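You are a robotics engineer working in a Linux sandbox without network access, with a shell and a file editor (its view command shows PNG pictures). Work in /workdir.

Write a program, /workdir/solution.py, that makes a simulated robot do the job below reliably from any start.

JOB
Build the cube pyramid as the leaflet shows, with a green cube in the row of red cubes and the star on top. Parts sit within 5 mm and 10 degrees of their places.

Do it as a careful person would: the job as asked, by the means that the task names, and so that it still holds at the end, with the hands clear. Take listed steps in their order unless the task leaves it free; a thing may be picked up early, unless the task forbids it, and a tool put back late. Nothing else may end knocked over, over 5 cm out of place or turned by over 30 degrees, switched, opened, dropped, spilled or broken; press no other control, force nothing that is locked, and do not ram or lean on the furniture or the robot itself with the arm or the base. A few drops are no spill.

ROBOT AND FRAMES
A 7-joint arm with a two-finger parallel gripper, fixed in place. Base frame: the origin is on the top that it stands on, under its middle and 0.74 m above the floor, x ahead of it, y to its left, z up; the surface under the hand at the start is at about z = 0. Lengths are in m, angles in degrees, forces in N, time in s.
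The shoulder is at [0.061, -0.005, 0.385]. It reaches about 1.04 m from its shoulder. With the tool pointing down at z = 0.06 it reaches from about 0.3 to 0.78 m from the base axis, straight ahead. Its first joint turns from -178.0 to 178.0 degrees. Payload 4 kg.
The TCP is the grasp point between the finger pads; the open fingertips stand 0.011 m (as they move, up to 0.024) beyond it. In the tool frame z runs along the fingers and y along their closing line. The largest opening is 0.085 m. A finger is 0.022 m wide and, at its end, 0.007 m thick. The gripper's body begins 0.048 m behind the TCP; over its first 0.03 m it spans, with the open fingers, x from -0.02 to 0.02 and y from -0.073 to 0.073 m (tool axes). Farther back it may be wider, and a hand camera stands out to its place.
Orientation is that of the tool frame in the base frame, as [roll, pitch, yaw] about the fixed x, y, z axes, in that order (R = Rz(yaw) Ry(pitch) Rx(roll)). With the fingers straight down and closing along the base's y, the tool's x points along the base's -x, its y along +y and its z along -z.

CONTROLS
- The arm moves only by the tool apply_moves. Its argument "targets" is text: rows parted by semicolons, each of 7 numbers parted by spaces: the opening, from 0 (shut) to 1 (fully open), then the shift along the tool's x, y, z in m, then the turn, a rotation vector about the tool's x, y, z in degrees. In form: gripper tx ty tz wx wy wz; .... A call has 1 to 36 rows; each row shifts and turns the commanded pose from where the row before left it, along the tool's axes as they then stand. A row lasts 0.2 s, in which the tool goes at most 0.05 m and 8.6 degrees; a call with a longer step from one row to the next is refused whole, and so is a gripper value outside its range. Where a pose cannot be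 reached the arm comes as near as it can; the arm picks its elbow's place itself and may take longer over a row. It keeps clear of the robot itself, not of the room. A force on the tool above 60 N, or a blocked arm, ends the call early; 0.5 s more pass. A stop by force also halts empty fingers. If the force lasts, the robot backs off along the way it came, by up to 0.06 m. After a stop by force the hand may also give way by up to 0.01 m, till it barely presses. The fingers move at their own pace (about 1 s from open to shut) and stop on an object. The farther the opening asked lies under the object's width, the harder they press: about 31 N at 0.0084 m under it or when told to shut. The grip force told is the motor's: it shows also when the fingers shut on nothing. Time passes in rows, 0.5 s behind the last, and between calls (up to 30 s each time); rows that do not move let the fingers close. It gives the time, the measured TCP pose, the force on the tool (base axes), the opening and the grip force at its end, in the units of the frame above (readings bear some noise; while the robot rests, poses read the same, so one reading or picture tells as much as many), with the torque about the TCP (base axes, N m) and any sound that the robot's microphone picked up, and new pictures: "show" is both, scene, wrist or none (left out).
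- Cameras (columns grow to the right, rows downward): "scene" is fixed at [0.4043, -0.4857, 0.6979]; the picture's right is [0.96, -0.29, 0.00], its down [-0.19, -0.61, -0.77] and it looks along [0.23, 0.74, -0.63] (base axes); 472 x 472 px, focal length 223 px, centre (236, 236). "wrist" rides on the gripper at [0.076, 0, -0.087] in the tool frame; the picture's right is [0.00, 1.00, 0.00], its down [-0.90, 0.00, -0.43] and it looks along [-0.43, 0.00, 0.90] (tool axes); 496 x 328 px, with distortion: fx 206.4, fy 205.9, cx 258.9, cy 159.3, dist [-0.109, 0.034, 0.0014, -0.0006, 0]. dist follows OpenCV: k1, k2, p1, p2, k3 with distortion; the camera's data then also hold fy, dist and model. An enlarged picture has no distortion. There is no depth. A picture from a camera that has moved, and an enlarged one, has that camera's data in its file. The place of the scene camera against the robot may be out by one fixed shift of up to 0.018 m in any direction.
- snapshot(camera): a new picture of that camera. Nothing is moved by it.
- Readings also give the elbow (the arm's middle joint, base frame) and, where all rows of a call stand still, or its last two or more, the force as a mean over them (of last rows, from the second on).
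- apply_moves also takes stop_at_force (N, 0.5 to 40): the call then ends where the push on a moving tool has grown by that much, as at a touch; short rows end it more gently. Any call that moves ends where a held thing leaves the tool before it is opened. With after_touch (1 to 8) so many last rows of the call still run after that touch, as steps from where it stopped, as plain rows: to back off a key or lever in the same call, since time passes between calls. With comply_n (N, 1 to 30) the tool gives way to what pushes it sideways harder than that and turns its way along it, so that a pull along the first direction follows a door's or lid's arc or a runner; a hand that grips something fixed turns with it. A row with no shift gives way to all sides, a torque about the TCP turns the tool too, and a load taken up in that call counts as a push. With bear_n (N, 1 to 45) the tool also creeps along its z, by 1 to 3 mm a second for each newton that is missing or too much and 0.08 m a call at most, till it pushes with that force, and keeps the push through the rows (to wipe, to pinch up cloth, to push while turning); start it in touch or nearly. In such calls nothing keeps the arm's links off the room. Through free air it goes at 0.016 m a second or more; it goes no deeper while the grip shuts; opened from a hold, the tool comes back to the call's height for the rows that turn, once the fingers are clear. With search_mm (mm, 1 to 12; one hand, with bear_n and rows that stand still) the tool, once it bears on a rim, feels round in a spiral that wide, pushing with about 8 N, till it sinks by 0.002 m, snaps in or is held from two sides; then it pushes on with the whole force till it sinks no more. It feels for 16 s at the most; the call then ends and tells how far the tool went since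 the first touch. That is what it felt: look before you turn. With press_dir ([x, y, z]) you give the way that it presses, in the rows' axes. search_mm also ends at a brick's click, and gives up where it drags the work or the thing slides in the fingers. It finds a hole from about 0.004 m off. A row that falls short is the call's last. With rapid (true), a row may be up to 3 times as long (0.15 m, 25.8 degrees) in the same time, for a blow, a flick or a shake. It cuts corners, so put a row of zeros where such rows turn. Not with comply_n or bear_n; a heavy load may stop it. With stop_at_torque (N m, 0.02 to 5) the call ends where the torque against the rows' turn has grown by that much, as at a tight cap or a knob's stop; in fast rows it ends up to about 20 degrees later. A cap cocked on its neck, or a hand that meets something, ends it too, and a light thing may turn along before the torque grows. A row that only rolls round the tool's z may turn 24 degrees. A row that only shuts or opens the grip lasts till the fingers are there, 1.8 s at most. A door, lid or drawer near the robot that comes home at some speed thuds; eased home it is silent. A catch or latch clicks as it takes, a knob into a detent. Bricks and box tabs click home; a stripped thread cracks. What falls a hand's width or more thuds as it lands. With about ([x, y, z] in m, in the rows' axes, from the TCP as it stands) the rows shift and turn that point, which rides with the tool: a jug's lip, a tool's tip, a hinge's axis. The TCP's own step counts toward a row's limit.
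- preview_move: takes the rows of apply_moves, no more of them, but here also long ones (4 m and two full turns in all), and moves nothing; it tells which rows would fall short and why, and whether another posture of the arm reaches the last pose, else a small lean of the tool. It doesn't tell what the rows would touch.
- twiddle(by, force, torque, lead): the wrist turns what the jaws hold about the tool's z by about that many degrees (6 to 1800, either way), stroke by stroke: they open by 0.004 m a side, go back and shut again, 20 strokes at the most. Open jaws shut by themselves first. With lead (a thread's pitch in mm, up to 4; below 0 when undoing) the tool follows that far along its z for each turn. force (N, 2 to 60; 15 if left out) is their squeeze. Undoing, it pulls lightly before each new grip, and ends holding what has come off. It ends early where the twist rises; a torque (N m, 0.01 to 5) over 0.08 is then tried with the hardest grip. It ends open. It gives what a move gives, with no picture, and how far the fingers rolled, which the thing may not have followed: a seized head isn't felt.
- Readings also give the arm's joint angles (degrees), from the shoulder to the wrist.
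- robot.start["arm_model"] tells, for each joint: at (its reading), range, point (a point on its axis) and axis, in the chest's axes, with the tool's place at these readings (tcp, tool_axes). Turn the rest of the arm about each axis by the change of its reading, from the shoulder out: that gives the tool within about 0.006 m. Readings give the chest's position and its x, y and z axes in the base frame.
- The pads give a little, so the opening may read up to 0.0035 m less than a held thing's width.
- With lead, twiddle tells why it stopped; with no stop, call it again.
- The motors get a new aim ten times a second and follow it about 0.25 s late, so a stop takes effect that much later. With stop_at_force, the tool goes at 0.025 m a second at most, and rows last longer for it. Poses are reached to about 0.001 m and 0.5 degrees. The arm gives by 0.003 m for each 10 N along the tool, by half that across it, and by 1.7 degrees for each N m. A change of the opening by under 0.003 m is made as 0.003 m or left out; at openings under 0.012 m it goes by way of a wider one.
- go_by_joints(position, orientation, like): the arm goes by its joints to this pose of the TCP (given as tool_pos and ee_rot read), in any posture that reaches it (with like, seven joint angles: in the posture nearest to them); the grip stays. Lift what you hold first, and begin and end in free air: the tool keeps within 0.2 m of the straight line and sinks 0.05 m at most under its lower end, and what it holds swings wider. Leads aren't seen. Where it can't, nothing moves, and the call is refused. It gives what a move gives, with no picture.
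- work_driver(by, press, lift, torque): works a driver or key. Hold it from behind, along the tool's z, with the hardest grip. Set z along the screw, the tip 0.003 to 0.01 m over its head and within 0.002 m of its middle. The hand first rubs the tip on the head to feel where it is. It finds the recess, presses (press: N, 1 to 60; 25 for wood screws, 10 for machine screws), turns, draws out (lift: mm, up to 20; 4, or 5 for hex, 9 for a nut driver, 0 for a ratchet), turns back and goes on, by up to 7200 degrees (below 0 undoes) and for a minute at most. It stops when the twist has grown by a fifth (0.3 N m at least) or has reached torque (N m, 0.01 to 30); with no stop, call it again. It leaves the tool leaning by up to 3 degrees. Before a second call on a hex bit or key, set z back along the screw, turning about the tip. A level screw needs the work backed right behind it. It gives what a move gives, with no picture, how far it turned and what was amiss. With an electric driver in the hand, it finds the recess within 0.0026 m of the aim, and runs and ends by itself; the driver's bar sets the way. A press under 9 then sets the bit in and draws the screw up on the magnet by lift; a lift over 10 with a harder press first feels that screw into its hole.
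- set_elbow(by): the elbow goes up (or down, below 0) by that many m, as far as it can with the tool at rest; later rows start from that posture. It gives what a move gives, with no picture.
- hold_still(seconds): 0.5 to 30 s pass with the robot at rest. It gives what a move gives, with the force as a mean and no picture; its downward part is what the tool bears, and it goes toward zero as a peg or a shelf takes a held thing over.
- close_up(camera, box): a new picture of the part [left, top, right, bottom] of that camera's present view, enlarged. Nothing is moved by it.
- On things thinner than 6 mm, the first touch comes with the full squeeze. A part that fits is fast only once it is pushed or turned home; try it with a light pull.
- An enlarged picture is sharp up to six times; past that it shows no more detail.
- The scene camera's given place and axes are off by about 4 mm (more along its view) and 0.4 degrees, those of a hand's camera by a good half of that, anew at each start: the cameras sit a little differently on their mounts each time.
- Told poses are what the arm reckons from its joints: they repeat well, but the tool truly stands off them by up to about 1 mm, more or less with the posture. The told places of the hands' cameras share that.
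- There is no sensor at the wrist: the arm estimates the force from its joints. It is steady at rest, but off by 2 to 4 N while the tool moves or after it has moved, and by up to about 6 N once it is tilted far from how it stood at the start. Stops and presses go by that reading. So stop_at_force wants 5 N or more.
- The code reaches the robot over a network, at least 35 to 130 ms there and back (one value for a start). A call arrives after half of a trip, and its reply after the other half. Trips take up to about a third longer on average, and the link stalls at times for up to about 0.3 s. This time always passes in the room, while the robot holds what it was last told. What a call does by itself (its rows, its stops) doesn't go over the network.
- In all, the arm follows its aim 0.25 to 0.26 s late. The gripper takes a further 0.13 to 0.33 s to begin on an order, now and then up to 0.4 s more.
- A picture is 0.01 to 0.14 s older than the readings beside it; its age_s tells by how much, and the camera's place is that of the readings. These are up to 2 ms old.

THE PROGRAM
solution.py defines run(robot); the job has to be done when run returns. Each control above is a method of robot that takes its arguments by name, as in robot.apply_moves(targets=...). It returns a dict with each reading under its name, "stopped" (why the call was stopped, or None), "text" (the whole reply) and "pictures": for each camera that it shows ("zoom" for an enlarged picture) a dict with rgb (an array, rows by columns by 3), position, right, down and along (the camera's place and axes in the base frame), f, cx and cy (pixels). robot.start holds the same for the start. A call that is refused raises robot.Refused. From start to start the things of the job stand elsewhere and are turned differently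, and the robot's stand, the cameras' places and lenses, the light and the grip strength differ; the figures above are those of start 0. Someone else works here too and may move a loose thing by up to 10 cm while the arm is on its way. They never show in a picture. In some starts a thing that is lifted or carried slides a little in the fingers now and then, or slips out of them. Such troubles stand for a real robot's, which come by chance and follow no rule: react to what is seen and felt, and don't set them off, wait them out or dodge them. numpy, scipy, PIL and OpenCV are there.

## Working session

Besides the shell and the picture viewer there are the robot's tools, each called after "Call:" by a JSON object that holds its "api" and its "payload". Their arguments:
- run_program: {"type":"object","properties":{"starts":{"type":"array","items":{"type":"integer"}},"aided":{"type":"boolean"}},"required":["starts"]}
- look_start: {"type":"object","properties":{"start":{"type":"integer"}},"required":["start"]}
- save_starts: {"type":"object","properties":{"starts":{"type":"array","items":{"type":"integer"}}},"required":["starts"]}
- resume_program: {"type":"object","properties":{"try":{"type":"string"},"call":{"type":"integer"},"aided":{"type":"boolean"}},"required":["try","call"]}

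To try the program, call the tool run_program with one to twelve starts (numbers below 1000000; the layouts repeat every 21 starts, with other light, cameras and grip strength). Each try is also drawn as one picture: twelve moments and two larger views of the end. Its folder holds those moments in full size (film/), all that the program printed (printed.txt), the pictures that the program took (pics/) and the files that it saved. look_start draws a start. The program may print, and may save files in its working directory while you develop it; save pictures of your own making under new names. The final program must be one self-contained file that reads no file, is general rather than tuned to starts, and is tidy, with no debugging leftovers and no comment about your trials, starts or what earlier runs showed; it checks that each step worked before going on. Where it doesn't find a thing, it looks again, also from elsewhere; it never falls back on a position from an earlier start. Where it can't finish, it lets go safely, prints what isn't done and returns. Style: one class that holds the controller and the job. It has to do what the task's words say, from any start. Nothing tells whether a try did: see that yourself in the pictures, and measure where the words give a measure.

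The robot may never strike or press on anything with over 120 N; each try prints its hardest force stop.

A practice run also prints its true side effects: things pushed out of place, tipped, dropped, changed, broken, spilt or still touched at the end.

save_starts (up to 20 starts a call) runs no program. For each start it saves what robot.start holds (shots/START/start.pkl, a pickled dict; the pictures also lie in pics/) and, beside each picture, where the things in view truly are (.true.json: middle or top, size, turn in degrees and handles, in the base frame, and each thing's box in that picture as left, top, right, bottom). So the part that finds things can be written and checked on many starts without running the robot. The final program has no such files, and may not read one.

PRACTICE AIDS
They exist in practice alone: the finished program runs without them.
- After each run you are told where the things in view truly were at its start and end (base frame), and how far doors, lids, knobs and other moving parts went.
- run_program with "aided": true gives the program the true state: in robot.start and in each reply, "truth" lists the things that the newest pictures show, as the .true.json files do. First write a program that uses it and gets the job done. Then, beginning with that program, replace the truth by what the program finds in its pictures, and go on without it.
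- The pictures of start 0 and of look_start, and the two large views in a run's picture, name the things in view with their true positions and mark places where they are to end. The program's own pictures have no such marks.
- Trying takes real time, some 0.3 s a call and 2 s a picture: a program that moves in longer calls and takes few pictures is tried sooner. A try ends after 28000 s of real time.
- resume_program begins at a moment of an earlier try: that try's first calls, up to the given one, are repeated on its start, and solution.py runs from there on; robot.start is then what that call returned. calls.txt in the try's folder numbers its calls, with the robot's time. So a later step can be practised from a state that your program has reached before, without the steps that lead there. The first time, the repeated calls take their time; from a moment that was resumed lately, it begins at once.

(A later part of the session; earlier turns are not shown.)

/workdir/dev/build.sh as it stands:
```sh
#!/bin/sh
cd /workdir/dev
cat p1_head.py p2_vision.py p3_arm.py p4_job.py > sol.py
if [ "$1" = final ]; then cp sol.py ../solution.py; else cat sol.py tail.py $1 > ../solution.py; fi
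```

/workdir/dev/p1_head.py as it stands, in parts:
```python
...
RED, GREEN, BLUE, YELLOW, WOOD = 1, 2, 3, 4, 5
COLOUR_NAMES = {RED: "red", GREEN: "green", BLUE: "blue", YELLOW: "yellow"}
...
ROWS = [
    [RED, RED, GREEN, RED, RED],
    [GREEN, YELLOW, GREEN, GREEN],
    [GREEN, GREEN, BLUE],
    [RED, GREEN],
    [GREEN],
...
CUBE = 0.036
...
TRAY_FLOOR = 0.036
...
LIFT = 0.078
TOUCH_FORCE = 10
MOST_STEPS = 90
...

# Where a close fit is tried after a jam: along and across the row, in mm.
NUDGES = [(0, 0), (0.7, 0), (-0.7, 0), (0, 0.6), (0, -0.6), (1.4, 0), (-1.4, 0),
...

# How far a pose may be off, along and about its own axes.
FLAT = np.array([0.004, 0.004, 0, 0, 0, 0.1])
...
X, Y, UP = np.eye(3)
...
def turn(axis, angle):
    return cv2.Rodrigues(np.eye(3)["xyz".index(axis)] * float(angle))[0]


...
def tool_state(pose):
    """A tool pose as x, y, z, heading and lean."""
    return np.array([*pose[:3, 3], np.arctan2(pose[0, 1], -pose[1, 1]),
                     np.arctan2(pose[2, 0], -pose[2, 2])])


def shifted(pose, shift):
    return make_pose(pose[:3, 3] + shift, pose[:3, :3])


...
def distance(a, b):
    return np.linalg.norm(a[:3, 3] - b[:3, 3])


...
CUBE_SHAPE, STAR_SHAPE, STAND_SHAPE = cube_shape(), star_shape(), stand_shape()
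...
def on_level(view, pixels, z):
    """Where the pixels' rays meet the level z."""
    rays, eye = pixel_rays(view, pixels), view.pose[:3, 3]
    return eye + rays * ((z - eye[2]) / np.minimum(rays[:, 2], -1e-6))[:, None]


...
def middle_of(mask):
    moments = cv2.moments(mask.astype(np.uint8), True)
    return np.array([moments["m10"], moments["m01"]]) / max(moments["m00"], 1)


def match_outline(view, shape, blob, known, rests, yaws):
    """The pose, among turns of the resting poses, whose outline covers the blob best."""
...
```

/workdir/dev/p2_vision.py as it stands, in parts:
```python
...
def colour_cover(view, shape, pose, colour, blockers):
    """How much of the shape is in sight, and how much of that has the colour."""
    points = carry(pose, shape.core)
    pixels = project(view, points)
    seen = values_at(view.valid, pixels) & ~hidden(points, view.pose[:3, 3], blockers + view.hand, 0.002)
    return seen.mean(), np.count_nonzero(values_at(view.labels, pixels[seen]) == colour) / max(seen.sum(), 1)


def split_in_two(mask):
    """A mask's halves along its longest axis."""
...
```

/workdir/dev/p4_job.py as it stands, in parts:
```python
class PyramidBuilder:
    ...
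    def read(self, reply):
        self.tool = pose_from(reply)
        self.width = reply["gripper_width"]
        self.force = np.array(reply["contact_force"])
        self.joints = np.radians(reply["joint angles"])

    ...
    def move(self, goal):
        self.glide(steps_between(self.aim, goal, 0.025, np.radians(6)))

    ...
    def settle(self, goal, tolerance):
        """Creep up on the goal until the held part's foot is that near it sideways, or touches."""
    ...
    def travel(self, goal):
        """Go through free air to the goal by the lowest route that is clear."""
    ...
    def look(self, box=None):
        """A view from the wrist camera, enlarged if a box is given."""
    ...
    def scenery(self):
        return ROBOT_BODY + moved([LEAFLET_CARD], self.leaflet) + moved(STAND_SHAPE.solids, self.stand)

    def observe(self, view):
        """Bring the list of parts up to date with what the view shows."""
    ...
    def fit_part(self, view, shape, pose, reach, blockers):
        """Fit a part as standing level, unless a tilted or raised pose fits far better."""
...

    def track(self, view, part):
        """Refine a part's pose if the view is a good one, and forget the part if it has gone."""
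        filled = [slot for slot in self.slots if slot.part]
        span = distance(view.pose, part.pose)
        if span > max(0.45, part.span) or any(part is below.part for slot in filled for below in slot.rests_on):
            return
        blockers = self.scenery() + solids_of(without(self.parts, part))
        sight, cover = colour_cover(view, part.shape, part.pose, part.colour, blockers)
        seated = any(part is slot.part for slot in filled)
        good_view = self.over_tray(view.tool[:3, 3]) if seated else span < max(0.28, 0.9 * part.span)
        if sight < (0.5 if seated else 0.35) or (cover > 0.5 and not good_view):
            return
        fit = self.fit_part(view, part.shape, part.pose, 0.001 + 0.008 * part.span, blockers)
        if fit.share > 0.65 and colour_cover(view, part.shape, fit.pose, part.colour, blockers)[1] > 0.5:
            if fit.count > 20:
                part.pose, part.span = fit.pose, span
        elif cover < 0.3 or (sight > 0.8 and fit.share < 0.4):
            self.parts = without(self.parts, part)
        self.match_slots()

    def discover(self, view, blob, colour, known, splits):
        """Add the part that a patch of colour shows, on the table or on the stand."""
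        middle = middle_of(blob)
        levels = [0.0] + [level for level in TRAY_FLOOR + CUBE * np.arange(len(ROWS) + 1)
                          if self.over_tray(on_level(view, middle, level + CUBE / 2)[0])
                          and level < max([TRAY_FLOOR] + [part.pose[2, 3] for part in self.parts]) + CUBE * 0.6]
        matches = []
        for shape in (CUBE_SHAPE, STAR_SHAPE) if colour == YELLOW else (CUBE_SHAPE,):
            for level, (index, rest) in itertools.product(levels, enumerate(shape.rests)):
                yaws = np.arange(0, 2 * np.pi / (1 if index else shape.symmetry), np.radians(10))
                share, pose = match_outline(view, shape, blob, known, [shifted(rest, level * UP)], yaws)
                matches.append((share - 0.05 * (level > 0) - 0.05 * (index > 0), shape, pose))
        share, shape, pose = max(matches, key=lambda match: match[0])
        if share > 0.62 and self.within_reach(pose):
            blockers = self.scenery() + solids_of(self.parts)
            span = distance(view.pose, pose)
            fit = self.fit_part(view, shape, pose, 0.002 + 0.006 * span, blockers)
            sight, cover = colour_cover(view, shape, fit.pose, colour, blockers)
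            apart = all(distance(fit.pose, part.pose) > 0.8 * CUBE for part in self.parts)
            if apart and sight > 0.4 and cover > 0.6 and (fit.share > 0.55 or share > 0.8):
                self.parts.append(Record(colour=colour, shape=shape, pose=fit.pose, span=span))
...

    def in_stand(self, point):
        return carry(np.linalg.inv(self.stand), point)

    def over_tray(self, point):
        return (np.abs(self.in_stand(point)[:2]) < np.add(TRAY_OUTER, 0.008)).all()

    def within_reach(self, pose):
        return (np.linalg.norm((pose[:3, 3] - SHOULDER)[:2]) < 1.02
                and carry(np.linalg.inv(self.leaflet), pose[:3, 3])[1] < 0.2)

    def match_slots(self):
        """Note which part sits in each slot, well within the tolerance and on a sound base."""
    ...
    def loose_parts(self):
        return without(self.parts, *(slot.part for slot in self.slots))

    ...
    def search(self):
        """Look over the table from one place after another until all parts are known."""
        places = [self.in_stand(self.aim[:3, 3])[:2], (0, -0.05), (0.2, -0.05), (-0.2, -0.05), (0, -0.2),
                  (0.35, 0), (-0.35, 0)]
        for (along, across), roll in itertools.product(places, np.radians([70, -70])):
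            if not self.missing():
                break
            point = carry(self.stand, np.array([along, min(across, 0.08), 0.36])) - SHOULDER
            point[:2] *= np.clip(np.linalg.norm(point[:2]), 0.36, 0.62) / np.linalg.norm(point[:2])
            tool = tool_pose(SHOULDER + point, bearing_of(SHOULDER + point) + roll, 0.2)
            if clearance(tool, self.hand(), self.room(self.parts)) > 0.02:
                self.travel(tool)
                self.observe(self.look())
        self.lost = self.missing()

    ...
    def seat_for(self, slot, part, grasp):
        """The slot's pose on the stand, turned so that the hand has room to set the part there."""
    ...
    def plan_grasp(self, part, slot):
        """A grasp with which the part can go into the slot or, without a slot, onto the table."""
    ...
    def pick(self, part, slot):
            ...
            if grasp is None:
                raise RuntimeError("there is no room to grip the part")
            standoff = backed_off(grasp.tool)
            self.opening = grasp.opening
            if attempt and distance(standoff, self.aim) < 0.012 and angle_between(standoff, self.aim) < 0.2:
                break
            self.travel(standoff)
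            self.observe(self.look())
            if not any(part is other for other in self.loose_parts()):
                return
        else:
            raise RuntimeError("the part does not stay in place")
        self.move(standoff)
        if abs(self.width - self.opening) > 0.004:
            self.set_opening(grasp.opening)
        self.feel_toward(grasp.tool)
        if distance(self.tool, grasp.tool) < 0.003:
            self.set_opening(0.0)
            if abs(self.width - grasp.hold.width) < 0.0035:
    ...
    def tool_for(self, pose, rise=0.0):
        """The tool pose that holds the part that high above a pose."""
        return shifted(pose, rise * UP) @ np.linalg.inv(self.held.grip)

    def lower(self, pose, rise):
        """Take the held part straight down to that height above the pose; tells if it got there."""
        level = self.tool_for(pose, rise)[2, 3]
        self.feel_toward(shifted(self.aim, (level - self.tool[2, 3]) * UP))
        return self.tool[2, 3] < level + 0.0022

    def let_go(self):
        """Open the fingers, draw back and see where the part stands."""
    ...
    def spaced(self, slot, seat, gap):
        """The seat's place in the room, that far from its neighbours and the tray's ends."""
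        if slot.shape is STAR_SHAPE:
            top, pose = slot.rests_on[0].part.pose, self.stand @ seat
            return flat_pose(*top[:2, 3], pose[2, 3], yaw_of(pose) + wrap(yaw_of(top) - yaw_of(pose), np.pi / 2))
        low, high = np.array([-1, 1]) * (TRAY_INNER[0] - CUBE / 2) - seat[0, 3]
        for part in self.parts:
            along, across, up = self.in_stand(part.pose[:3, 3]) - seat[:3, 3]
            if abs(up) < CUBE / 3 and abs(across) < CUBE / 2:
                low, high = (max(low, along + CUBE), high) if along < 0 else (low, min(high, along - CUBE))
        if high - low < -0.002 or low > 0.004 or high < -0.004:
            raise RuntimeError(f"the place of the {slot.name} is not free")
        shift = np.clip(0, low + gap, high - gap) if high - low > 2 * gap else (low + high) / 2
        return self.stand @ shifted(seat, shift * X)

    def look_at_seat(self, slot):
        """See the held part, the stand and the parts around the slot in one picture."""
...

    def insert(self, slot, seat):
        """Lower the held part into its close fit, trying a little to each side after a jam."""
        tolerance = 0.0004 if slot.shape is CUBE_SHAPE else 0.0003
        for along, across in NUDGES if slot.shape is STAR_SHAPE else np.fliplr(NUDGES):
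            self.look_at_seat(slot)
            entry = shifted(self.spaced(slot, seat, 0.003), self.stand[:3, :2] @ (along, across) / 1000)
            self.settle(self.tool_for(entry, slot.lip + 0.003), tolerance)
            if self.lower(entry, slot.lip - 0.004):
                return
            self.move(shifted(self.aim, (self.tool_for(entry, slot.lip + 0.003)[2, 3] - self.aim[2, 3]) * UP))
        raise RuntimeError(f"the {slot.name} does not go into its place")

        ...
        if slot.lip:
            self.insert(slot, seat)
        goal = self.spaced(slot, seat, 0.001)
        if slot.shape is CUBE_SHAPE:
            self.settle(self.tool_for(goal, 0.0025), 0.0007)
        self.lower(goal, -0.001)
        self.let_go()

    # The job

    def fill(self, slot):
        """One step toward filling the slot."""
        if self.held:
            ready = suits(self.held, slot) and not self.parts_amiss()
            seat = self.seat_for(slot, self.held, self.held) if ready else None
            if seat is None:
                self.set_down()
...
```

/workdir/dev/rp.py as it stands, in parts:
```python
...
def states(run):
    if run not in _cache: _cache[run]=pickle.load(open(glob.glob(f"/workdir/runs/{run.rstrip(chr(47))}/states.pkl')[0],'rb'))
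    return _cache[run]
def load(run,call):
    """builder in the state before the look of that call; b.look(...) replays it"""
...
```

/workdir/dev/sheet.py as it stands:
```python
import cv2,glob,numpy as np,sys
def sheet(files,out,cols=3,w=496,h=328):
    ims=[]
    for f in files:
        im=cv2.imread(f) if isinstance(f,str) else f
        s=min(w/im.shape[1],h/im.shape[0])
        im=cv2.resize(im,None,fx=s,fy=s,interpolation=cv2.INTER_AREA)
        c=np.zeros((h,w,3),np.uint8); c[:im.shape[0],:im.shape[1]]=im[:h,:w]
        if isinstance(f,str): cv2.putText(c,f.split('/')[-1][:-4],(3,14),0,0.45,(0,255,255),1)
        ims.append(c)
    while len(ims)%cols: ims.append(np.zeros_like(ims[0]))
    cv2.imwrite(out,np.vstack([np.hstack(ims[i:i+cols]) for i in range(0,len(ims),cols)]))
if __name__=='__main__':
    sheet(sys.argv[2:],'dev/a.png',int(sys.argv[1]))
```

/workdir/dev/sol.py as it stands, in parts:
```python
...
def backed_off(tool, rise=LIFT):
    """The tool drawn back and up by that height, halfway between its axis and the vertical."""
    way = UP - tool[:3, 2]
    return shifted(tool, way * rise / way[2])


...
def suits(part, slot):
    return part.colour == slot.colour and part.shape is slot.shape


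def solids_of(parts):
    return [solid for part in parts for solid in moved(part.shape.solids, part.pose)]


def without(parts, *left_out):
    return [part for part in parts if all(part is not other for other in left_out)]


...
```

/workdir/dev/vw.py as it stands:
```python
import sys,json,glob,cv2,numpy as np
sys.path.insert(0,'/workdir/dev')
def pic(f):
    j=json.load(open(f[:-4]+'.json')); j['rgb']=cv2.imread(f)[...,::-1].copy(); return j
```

```bash
cd /workdir/dev; sed -i "s#f\"/workdir/runs/{run.rstrip(chr(47))}/#f'/workdir/runs/{run.rstrip(chr(47))}/#" rp.py; time python3 t27.py 015 130 2>&1 | cut -c1-170 | head -50
```

```text
015_start1/ 9 cube span 0.49 65 [(np.float64(0.44), 0.47, np.float64(0.43)), (np.float64(0.46), 0.31, np.float64(0.45)), (np.float64(0.69), 0.64, np.float64(0.54))] old 2
015_start1/ 24 STAR span 0.2 745 [(np.float64(0.47), 0.19, np.float64(0.47)), (np.float64(0.35), 0.14, np.float64(0.36)), (np.float64(0.52), 0.24, np.float64(0.54))] old 
015_start1/ 42 cube span 0.21 224 [(np.float64(0.55), 0.0, np.float64(0.55)), (np.float64(0.53), 0.28, np.float64(0.56)), (np.float64(0.74), 0.41, np.float64(0.76))] old 
015_start1/ 107 STAR span 0.22 2014 [(np.float64(0.91), 0.71, np.float64(0.85)), (np.float64(0.78), 0.37, np.float64(0.84)), (np.float64(0.71), 0.42, np.float64(0.71))] o
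015_start1/ 110 STAR span 0.23 705 [(np.float64(0.69), 0.65, np.float64(0.73)), (np.float64(0.62), 0.51, np.float64(0.71)), (np.float64(0.72), 0.38, np.float64(0.76))] ol
015_start1/ 110 cube span 0.21 539 [(np.float64(0.48), 0.0, np.float64(0.48)), (np.float64(0.42), 0.37, np.float64(0.44)), (np.float64(0.62), 0.35, np.float64(0.6))] old 
015_start10/ 12 STAR span 0.63 335 [(np.float64(0.91), 0.62, np.float64(0.86)), (np.float64(0.88), 0.52, np.float64(0.9)), (np.float64(0.91), 0.71, np.float64(0.92))] old
015_start10/ 37 cube span 0.45 400 [(np.float64(0.85), 0.61, np.float64(0.83)), (np.float64(0.92), 0.94, np.float64(0.91)), (np.float64(0.72), 0.51, np.float64(0.73))] ol
015_start10/ 53 cube span 0.22 2071 [(np.float64(0.78), 0.41, np.float64(0.78)), (np.float64(0.92), 0.96, np.float64(0.92)), (np.float64(0.73), 0.32, np.float64(0.72))] o
015_start10/ 56 cube span 0.19 3795 [(np.float64(0.89), 0.36, np.float64(0.9)), (np.float64(0.89), 0.55, np.float64(0.96)), (np.float64(0.76), 0.19, np.float64(0.76))] ol
015_start10/ 97 cube span 0.26 865 [(np.float64(0.39), 0.24, np.float64(0.43)), (np.float64(0.36), 0.17, np.float64(0.38)), (np.float64(0.55), 0.26, np.float64(0.53))] ol
015_start10/ 118 cube span 0.28 2502 [(np.float64(0.74), 0.43, np.float64(0.69)), (np.float64(0.86), 0.77, np.float64(0.87)), (np.float64(0.75), 0.31, np.float64(0.73))] 
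015_start2/ 43 STAR span 0.21 1692 [(np.float64(0.67), 0.22, np.float64(0.68)), (np.float64(0.58), 0.23, np.float64(0.6)), (np.float64(0.69), 0.21, np.float64(0.71))] old
015_start3/ 6 STAR span 0.61 287 [(np.float64(0.85), 0.87, np.float64(0.82)), (np.float64(0.83), 0.49, np.float64(0.82)), (np.float64(0.79), 0.8, np.float64(0.83))] old 0
015_start3/ 9 STAR span 0.57 481 [(np.float64(0.84), 0.75, np.float64(0.83)), (np.float64(0.87), 0.67, np.float64(0.86)), (np.float64(0.76), 0.63, np.float64(0.78))] old 
015_start3/ 12 STAR span 0.56 548 [(np.float64(0.83), 0.75, np.float64(0.86)), (np.float64(0.92), 0.62, np.float64(0.91)), (np.float64(0.71), 0.52, np.float64(0.77))] old
015_start3/ 30 STAR span 0.53 403 [(np.float64(0.88), 0.54, np.float64(0.88)), (np.float64(0.86), 0.51, np.float64(0.88)), (np.float64(0.83), 0.66, np.float64(0.89))] old
015_start3/ 36 STAR span 0.46 309 [(np.float64(0.83), 0.87, np.float64(0.82)), (np.float64(0.89), 0.6, np.float64(0.86)), (np.float64(0.69), 0.47, np.float64(0.64))] old 
015_start3/ 42 cube span 0.25 1108 [(np.float64(0.52), 0.11, np.float64(0.55)), (np.float64(0.36), 0.2, np.float64(0.36)), (np.float64(0.59), 0.19, np.float64(0.61))] old
015_start3/ 125 cube span 0.41 470 [(np.float64(0.54), 0.6, np.float64(0.59)), (np.float64(0.38), 0.21, np.float64(0.38)), (np.float64(0.64), 0.38, np.float64(0.63))] old
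015_start4/ 6 STAR span 0.56 291 [(np.float64(0.84), 0.89, np.float64(0.82)), (np.float64(0.83), 0.83, np.float64(0.83)), (np.float64(0.71), 0.58, np.float64(0.72))] old 
015_start4/ 66 cube span 0.23 608 [(np.float64(0.38), 0.0, np.float64(0.38)), (np.float64(0.38), 0.14, np.float64(0.35)), (np.float64(0.56), 0.18, np.float64(0.59))] old 
015_start4/ 66 cube span 0.2 563 [(np.float64(0.61), 0.33, np.float64(0.65)), (np.float64(0.41), 0.19, np.float64(0.39)), (np.float64(0.72), 0.15, np.float64(0.7))] old 2
015_start4/ 66 cube span 0.24 284 [(np.float64(1.0), 0.12, np.float64(0.99)), (np.float64(1.0), 0.2, np.float64(1.0)), (np.float64(1.0), 0.0, np.float64(1.0))] old 0 new 
015_start5/ 2 STAR span 0.52 253 [(np.float64(0.75), 0.52, np.float64(0.72)), (np.float64(0.66), 0.48, np.float64(0.65)), (np.float64(0.72), 0.61, np.float64(0.71))] old 
015_start5/ 9 STAR span 0.53 321 [(np.float64(0.84), 0.68, np.float64(0.75)), (np.float64(0.83), 0.99, np.float64(0.84)), (np.float64(0.7), 0.6, np.float64(0.66))] old 0 
015_start5/ 61 cube span 0.23 667 [(np.float64(0.68), 0.39, np.float64(0.74)), (np.float64(0.56), 0.34, np.float64(0.55)), (np.float64(0.78), 0.33, np.float64(0.82))] old
015_start6/ 9 STAR span 0.58 434 [(np.float64(0.84), 0.93, np.float64(0.9)), (np.float64(0.72), 0.37, np.float64(0.71)), (np.float64(0.71), 0.43, np.float64(0.66))] old 0
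015_start6/ 51 cube span 0.54 59 [(np.float64(0.6), 0.56, np.float64(0.78)), (np.float64(0.63), 0.64, np.float64(0.64)), (np.float64(0.74), 0.57, np.float64(0.81))] old 2
015_start6/ 54 STAR span 0.47 414 [(np.float64(0.84), 0.92, np.float64(0.86)), (np.float64(0.88), 0.84, np.float64(0.89)), (np.float64(0.72), 0.57, np.float64(0.74))] old
015_start6/ 108 cube span 0.23 555 [(np.float64(0.49), 0.47, np.float64(0.44)), (np.float64(0.39), 0.39, np.float64(0.39)), (np.float64(0.59), 0.43, np.float64(0.62))] ol
015_start7/ 2 STAR span 0.5 357 [(np.float64(0.95), 0.71, np.float64(0.91)), (np.float64(0.81), 0.74, np.float64(0.94)), (np.float64(0.88), 0.52, np.float64(0.83))] old 0
015_start7/ 48 cube span 0.27 2923 [(np.float64(0.78), 0.46, np.float64(0.8)), (np.float64(0.88), 0.62, np.float64(0.83)), (np.float64(0.77), 0.44, np.float64(0.75))] old
015_start7/ 68 cube span 0.27 2391 [(np.float64(0.79), 0.28, np.float64(0.8)), (np.float64(0.9), 0.74, np.float64(0.97)), (np.float64(0.77), 0.35, np.float64(0.77))] old 
015_start7/ 90 cube span 0.31 1614 [(np.float64(0.84), 0.48, np.float64(0.83)), (np.float64(0.91), 0.78, np.float64(0.99)), (np.float64(0.82), 0.19, np.float64(0.81))] ol
015_start7/ 114 cube span 0.29 1861 [(np.float64(0.78), 0.36, np.float64(0.78)), (np.float64(0.93), 0.74, np.float64(0.98)), (np.float64(0.77), 0.33, np.float64(0.78))] o
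015_start8/ 9 STAR span 0.63 748 [(np.float64(0.93), 0.6, np.float64(0.93)), (np.float64(0.92), 0.68, np.float64(0.96)), (np.float64(0.8), 0.43, np.float64(0.79))] old 0 
015_start8/ 82 cube span 0.26 223 [(np.float64(1.0), 0.19, np.float64(1.0)), (np.float64(1.0), 0.22, np.float64(1.0)), (np.float64(1.0), 0.07, np.float64(1.0))] old 0 new
015_start9/ 6 cube span 0.51 50 [(np.float64(0.46), 0.32, np.float64(0.46)), (np.float64(0.4), 0.38, np.float64(0.38)), (np.float64(0.56), 0.39, np.float64(0.46))] old 2 
015_start9/ 9 cube span 0.5 45 [(np.float64(0.47), 0.25, np.float64(0.49)), (np.float64(0.37), 0.38, np.float64(0.37)), (np.float64(0.54), 0.49, np.float64(0.4))] old 2 n
015_start9/ 111 cube span 0.34 358 [(np.float64(0.34), 0.22, np.float64(0.35)), (np.float64(0.24), 0.22, np.float64(0.24)), (np.float64(0.43), 0.29, np.float64(0.46))] ol
real	0m48.484s
user	0m48.474s
sys	0m0.833s
```

```bash
cd /workdir/dev; python3 - <<'E'
def sub(f,a,b):
    s=open(f).read(); assert s.count(a)==1,(f,a,s.count(a)); open(f,'w').write(s.replace(a,b))
def between(f,a,b,new):
    s=open(f).read(); i=s.index(a); j=s.index(b,i); open(f,'w').write(s[:i]+new+s[j:])
between('p1_head.py','# Where a close fit is tried','# How far a pose may','''# Where a close fit is tried, jam after jam: ahead of the hand and to its left, in mm. The rounded
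# edge of the star's base makes it look a little farther from the camera than it is.
GAP_NUDGES = [(0, 0), (1, 0), (-1, 0), (2, 0), (-2, 0)]
TRAY_NUDGES = [(0, 0), (0, 0.7), (0, -0.7), (0, 1.4), (0, -1.4), (1.5, 0), (-1.5, 0)]
SOCKET_NUDGES = [(-0.6, 0), (-1.3, 0), (0.1, 0), (-0.6, 0.6), (-0.6, -0.6), (-2, 0), (0.8, 0), (0.1, 0.6),
                 (-1.3, -0.6), (0.1, -0.6), (-1.3, 0.6), (-0.6, 1.2), (-0.6, -1.2)]

''')
between('p4_job.py','    def track(self','    def in_stand','''    def track(self, view, part):
        """Refine a part's pose if the view is a good one, and forget the part if it is not there."""
        filled = [slot for slot in self.slots if slot.part]
        span = distance(view.pose, part.pose)
        if span > max(0.45, part.span) or any(part is below.part for slot in filled for below in slot.rests_on):
            return
        blockers = self.scenery() + solids_of(without(self.parts, part))
        sight, cover = colour_cover(view, part.shape, part.pose, part.colour, blockers)
        seated = any(part is slot.part for slot in filled)
        if seated:
            good_view = self.over_tray(view.tool[:3, 3]) and view.pose[2, 3] - part.pose[2, 3] > 0.87 * span
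        else:
            good_view = span < max(NEAR, 0.9 * part.span)
        if sight < (0.5 if seated else 0.35) or (cover > 0.5 and not good_view):
            return
        fit = self.fit_part(view, part.shape, part.pose, 0.001 + 0.008 * part.span, blockers)
        if fit.share > 0.65 and colour_cover(view, part.shape, fit.pose, part.colour, blockers)[1] > 0.5:
            if fit.count > 20 and (seated or sight > 0.7 or part.span < NEAR):
                part.pose, part.span = fit.pose, span
        elif cover < 0.3 or (sight > 0.8 and fit.share < (0.4 if seated or span > NEAR else 0.65)):
            self.parts = without(self.parts, part)
        self.match_slots()

    def guess_part(self, view, blob, colour, known):
        """The likeliest part behind a patch of colour, on the table or on the stand, if any."""
        middle = middle_of(blob)
        levels = [0.0] + [level for level in TRAY_FLOOR + CUBE * np.arange(len(ROWS) + 1)
                          if self.over_tray(on_level(view, middle, level + CUBE / 2)[0])
                          and level < max([TRAY_FLOOR] + [part.pose[2, 3] for part in self.parts]) + CUBE * 0.6]
        blockers = self.scenery() + solids_of(self.parts)
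        best, likeliest = 0.0, None
        for shape, level in itertools.product((CUBE_SHAPE, STAR_SHAPE)[:1 + (colour == YELLOW)], levels):
            for index, rest in enumerate(shape.rests):
                yaws = np.arange(0, 2 * np.pi / (1 if index else shape.symmetry), np.radians(10))
                share, pose = match_outline(view, shape, blob, known, [shifted(rest, level * UP)], yaws)
                if share < 0.65 or not self.within_reach(pose):
                    continue
                span = distance(view.pose, pose)
                fit = self.fit_part(view, shape, pose, 0.002 + 0.006 * span, blockers)
                sight, cover = colour_cover(view, shape, fit.pose, colour, blockers)
                merit = share + 0.3 * fit.share * (span < 0.4) - 0.05 * (level > 0) - 0.1 * (index > 0)
                if (merit > best and sight > 0.4 and cover > 0.6 and (fit.share > 0.55 or share > 0.8)
                        and all(distance(fit.pose, part.pose) > 0.8 * CUBE for part in self.parts)):
                    best = merit
                    likeliest = Record(colour=colour, shape=shape, pose=fit.pose,
                                       span=span if sight > 0.7 else max(span, 0.4))
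        return likeliest

    def discover(self, view, blob, colour, known, splits):
        """Add the part that a patch of colour shows, or the several that it is made of."""
        part = self.guess_part(view, blob, colour, known)
        span = np.linalg.norm(on_level(view, middle_of(blob), CUBE / 2)[0] - view.pose[:3, 3])
        if part:
            self.parts.append(part)
        elif splits and 1.5 < blob.sum() / (CUBE * view.f / span) ** 2 < 8:
            for half in split_in_two(blob):
                self.discover(view, half, colour, known & (half | ~blob), splits - 1)

''')
sub('p1_head.py','TOUCH_FORCE = 10','NEAR = 0.28\nTOUCH_FORCE = 10')
sub('p4_job.py','''        """Look over the table from one place after another until all parts are known."""
''','''        """Look over the table from one place after another until all parts are known.

        From afar the star can pass for a cube, so a yellow part too many is looked at closely.
        """
        for part in self.loose_parts():
            alike = [other for other in self.parts if suits(other, part) and other.colour == YELLOW]
            grasp = len(alike) > 1 and part.span > NEAR and self.plan_grasp(part, None)
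            if grasp:
                self.travel(backed_off(grasp.tool))
                self.observe(self.look())
''')
sub('p4_job.py','''            if not any(part is other for other in self.loose_parts()):
                return
''','''            part = next((other for other in self.loose_parts()
                         if suits(other, part) and distance(other.pose, part.pose) < 0.02), None)
            if part is None:
                return
''')
sub('p4_job.py','''        """The seat's place in the room, that far from its neighbours and the tray's ends."""''',
'''        """The seat's place in the room, that far from its neighbours and the tray's ends.

        The cubes in the tray close up toward its ends, which leaves room for the middle one.
        """''')
sub('p4_job.py','''        shift = np.clip(0, low + gap, high - gap) if high - low > 2 * gap else (low + high) / 2''',
'''        wish = 0.0 if slot.rests_on else 0.001 * np.sign(seat[0, 3])
        shift = np.clip(wish, low + gap, high - gap) if high - low > 2 * gap else (low + high) / 2''')
between('p4_job.py','    def insert(self','    # The job','''    def insert(self, slot, seat, start, end, nudges):
        """Line the held part up at one height over its seat and lower it to the other."""
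        for nudge in nudges:
            self.look_at_seat(slot)
            entry = shifted(self.spaced(slot, seat, 0.003), turn("z", tool_state(self.aim)[3])[:, :2] @ nudge / 1000)
            self.settle(self.tool_for(entry, start), 0.0003 + 0.008 * start)
            if self.lower(entry, end):
                return
            self.move(shifted(self.aim, (self.tool_for(entry, start)[2, 3] - self.aim[2, 3]) * UP))
        raise RuntimeError(f"the {slot.name} does not go into its place")

    def place(self, slot, seat):
        """Bring the held part in from the side, line it up over its seat and lower it."""
        is_cube = slot.shape is CUBE_SHAPE
        hover = 0.015 + (CUBE if is_cube else slot.lip)
        side = np.sign(self.in_stand(self.aim[:3, 3])[1]) * Y
        self.travel(self.tool_for(self.stand @ shifted(seat, 0.06 * side), hover))
        self.look_at_seat(slot)
        if self.seat_for(slot, self.held, self.held) is None:
            return
        self.move(self.tool_for(self.spaced(slot, seat, 0.003), hover))
        self.insert(slot, seat, hover, slot.lip + 0.003, GAP_NUDGES)
        if slot.lip:
            self.insert(slot, seat, slot.lip + 0.003, slot.lip - 0.004, TRAY_NUDGES if is_cube else SOCKET_NUDGES)
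        goal = self.spaced(slot, seat, 0.001 if slot.rests_on else 0.0003)
        if is_cube:
            self.settle(self.tool_for(goal, 0.0025), 0.0007)
        self.lower(goal, -0.001)
        self.let_go()

''')
E
./build.sh; python3 -c "import sol"; cat > t28.py <<'E'
from rp import *
import time
# replay all plain looks of a run with the new code, report changes of the part list
for run in sys.argv[1:]:
  n=0;t=time.time()
  for s in states(run):
    if not s['parts']: continue
    b=load(run,s['call']); box=None if b.picture.get('dist') is not None else [1]
    v=b.look(box); old=list(b.parts); b.observe(v); n+=1
    g=[p for p in old if not any(p is q for q in b.parts)]; w=[p for p in b.parts if not any(p is q for q in old)]
    f=lambda p:(COLOUR_NAMES[p.colour]+'*'*(p.shape is STAR_SHAPE),(p.pose[:3,3]*1e3).round().astype(int).tolist(),round(float(p.span),2))
    if g or w: print(run,s['call'],'gone',[f(p) for p in g],'new',[f(p) for p in w])
  print(run,n,round(time.time()-t))
E
python3 t28.py 015_start4 015_start6 015_start7 015_start3 2>&1 | cut -c1-200
```

```text
015_start4 24 gone [] new [('green', [58, 343, 18], 0.6)]
015_start4 39 gone [('yellow', [749, 252, 18], 0.59)] new [('yellow', [755, 256, 18], 0.47)]
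015_start4 86 gone [('yellow', [556, 204, 18], 0.46)] new [('yellow*', [560, 204, 32], 0.21)]
015_start4 129 gone [('yellow', [556, 204, 18], 0.46)] new [('yellow*', [560, 203, 32], 0.21)]
015_start4 151 gone [('yellow', [556, 204, 18], 0.46)] new [('yellow*', [560, 203, 32], 0.25)]
015_start4 154 gone [('yellow', [556, 204, 18], 0.46)] new [('yellow', [556, 206, 18], 0.26)]
015_start4 190 gone [('yellow', [556, 206, 18], 0.26)] new [('yellow*', [560, 203, 32], 0.19)]
015_start4 87 12
015_start6 24 gone [] new [('red', [118, 310, 18], 0.57)]
015_start6 341 gone [('yellow', [757, 145, 18], 0.47)] new [('yellow*', [762, 146, 32], 0.19)]
015_start6 494 gone [] new [('yellow*', [794, 142, 27], 0.56)]
015_start6 497 gone [('yellow', [757, 145, 18], 0.47), ('yellow*', [794, 142, 27], 0.56)] new [('yellow*', [762, 145, 32], 0.18)]
015_start6 132 16
015_start7 24 gone [] new [('green', [187, 413, 18], 0.6)]
015_start7 27 gone [('yellow*', [500, 316, 32], 0.44)] new []
015_start7 48 gone [] new [('yellow*', [503, 402, 32], 0.26)]
015_start7 68 gone [('yellow*', [503, 402, 32], 0.26)] new [('yellow*', [504, 408, 32], 0.26)]
015_start7 124 gone [('yellow*', [503, 402, 32], 0.26)] new [('yellow*', [504, 408, 32], 0.22)]
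015_start7 74 10
015_start3 39 gone [('yellow', [644, 140, 18], 0.5)] new [('yellow*', [648, 138, 32], 0.43)]
015_start3 104 gone [('blue', [-8, 274, 18], 0.67)] new [('blue', [-8, 271, 18], 0.21)]
015_start3 256 gone [('blue', [-8, 274, 18], 0.67)] new [('blue', [-8, 271, 18], 0.2)]
015_start3 80 30
```

```bash
cd /workdir/dev; sed -i 's/grasp = len(alike) > 1 and part.span > NEAR and self.plan_grasp(part, None)/grasp = len(alike) > 1 and self.plan_grasp(part, None)/' p4_job.py; ./build.sh; cat > summ.sh <<'E'
#!/bin/sh
for d in /workdir/runs/$1_*; do echo "== $(basename $d) $(grep END $d/log.txt | cut -c1-40) slid $(grep -c SLID $d/log.txt) setdown $(grep -c 'SET DOWN' $d/log.txt) gone $(grep -c GONE $d/log.txt) moves $(grep -c ' move' $d/log.txt)"; grep -E "TROUBLE|JAM|PREVIEW|SOUND|NOT SEEN" $d/log.txt | cut -c1-110 | head -${2:-8}; done
E
chmod +x summ.sh
```

```text
(no output)
```

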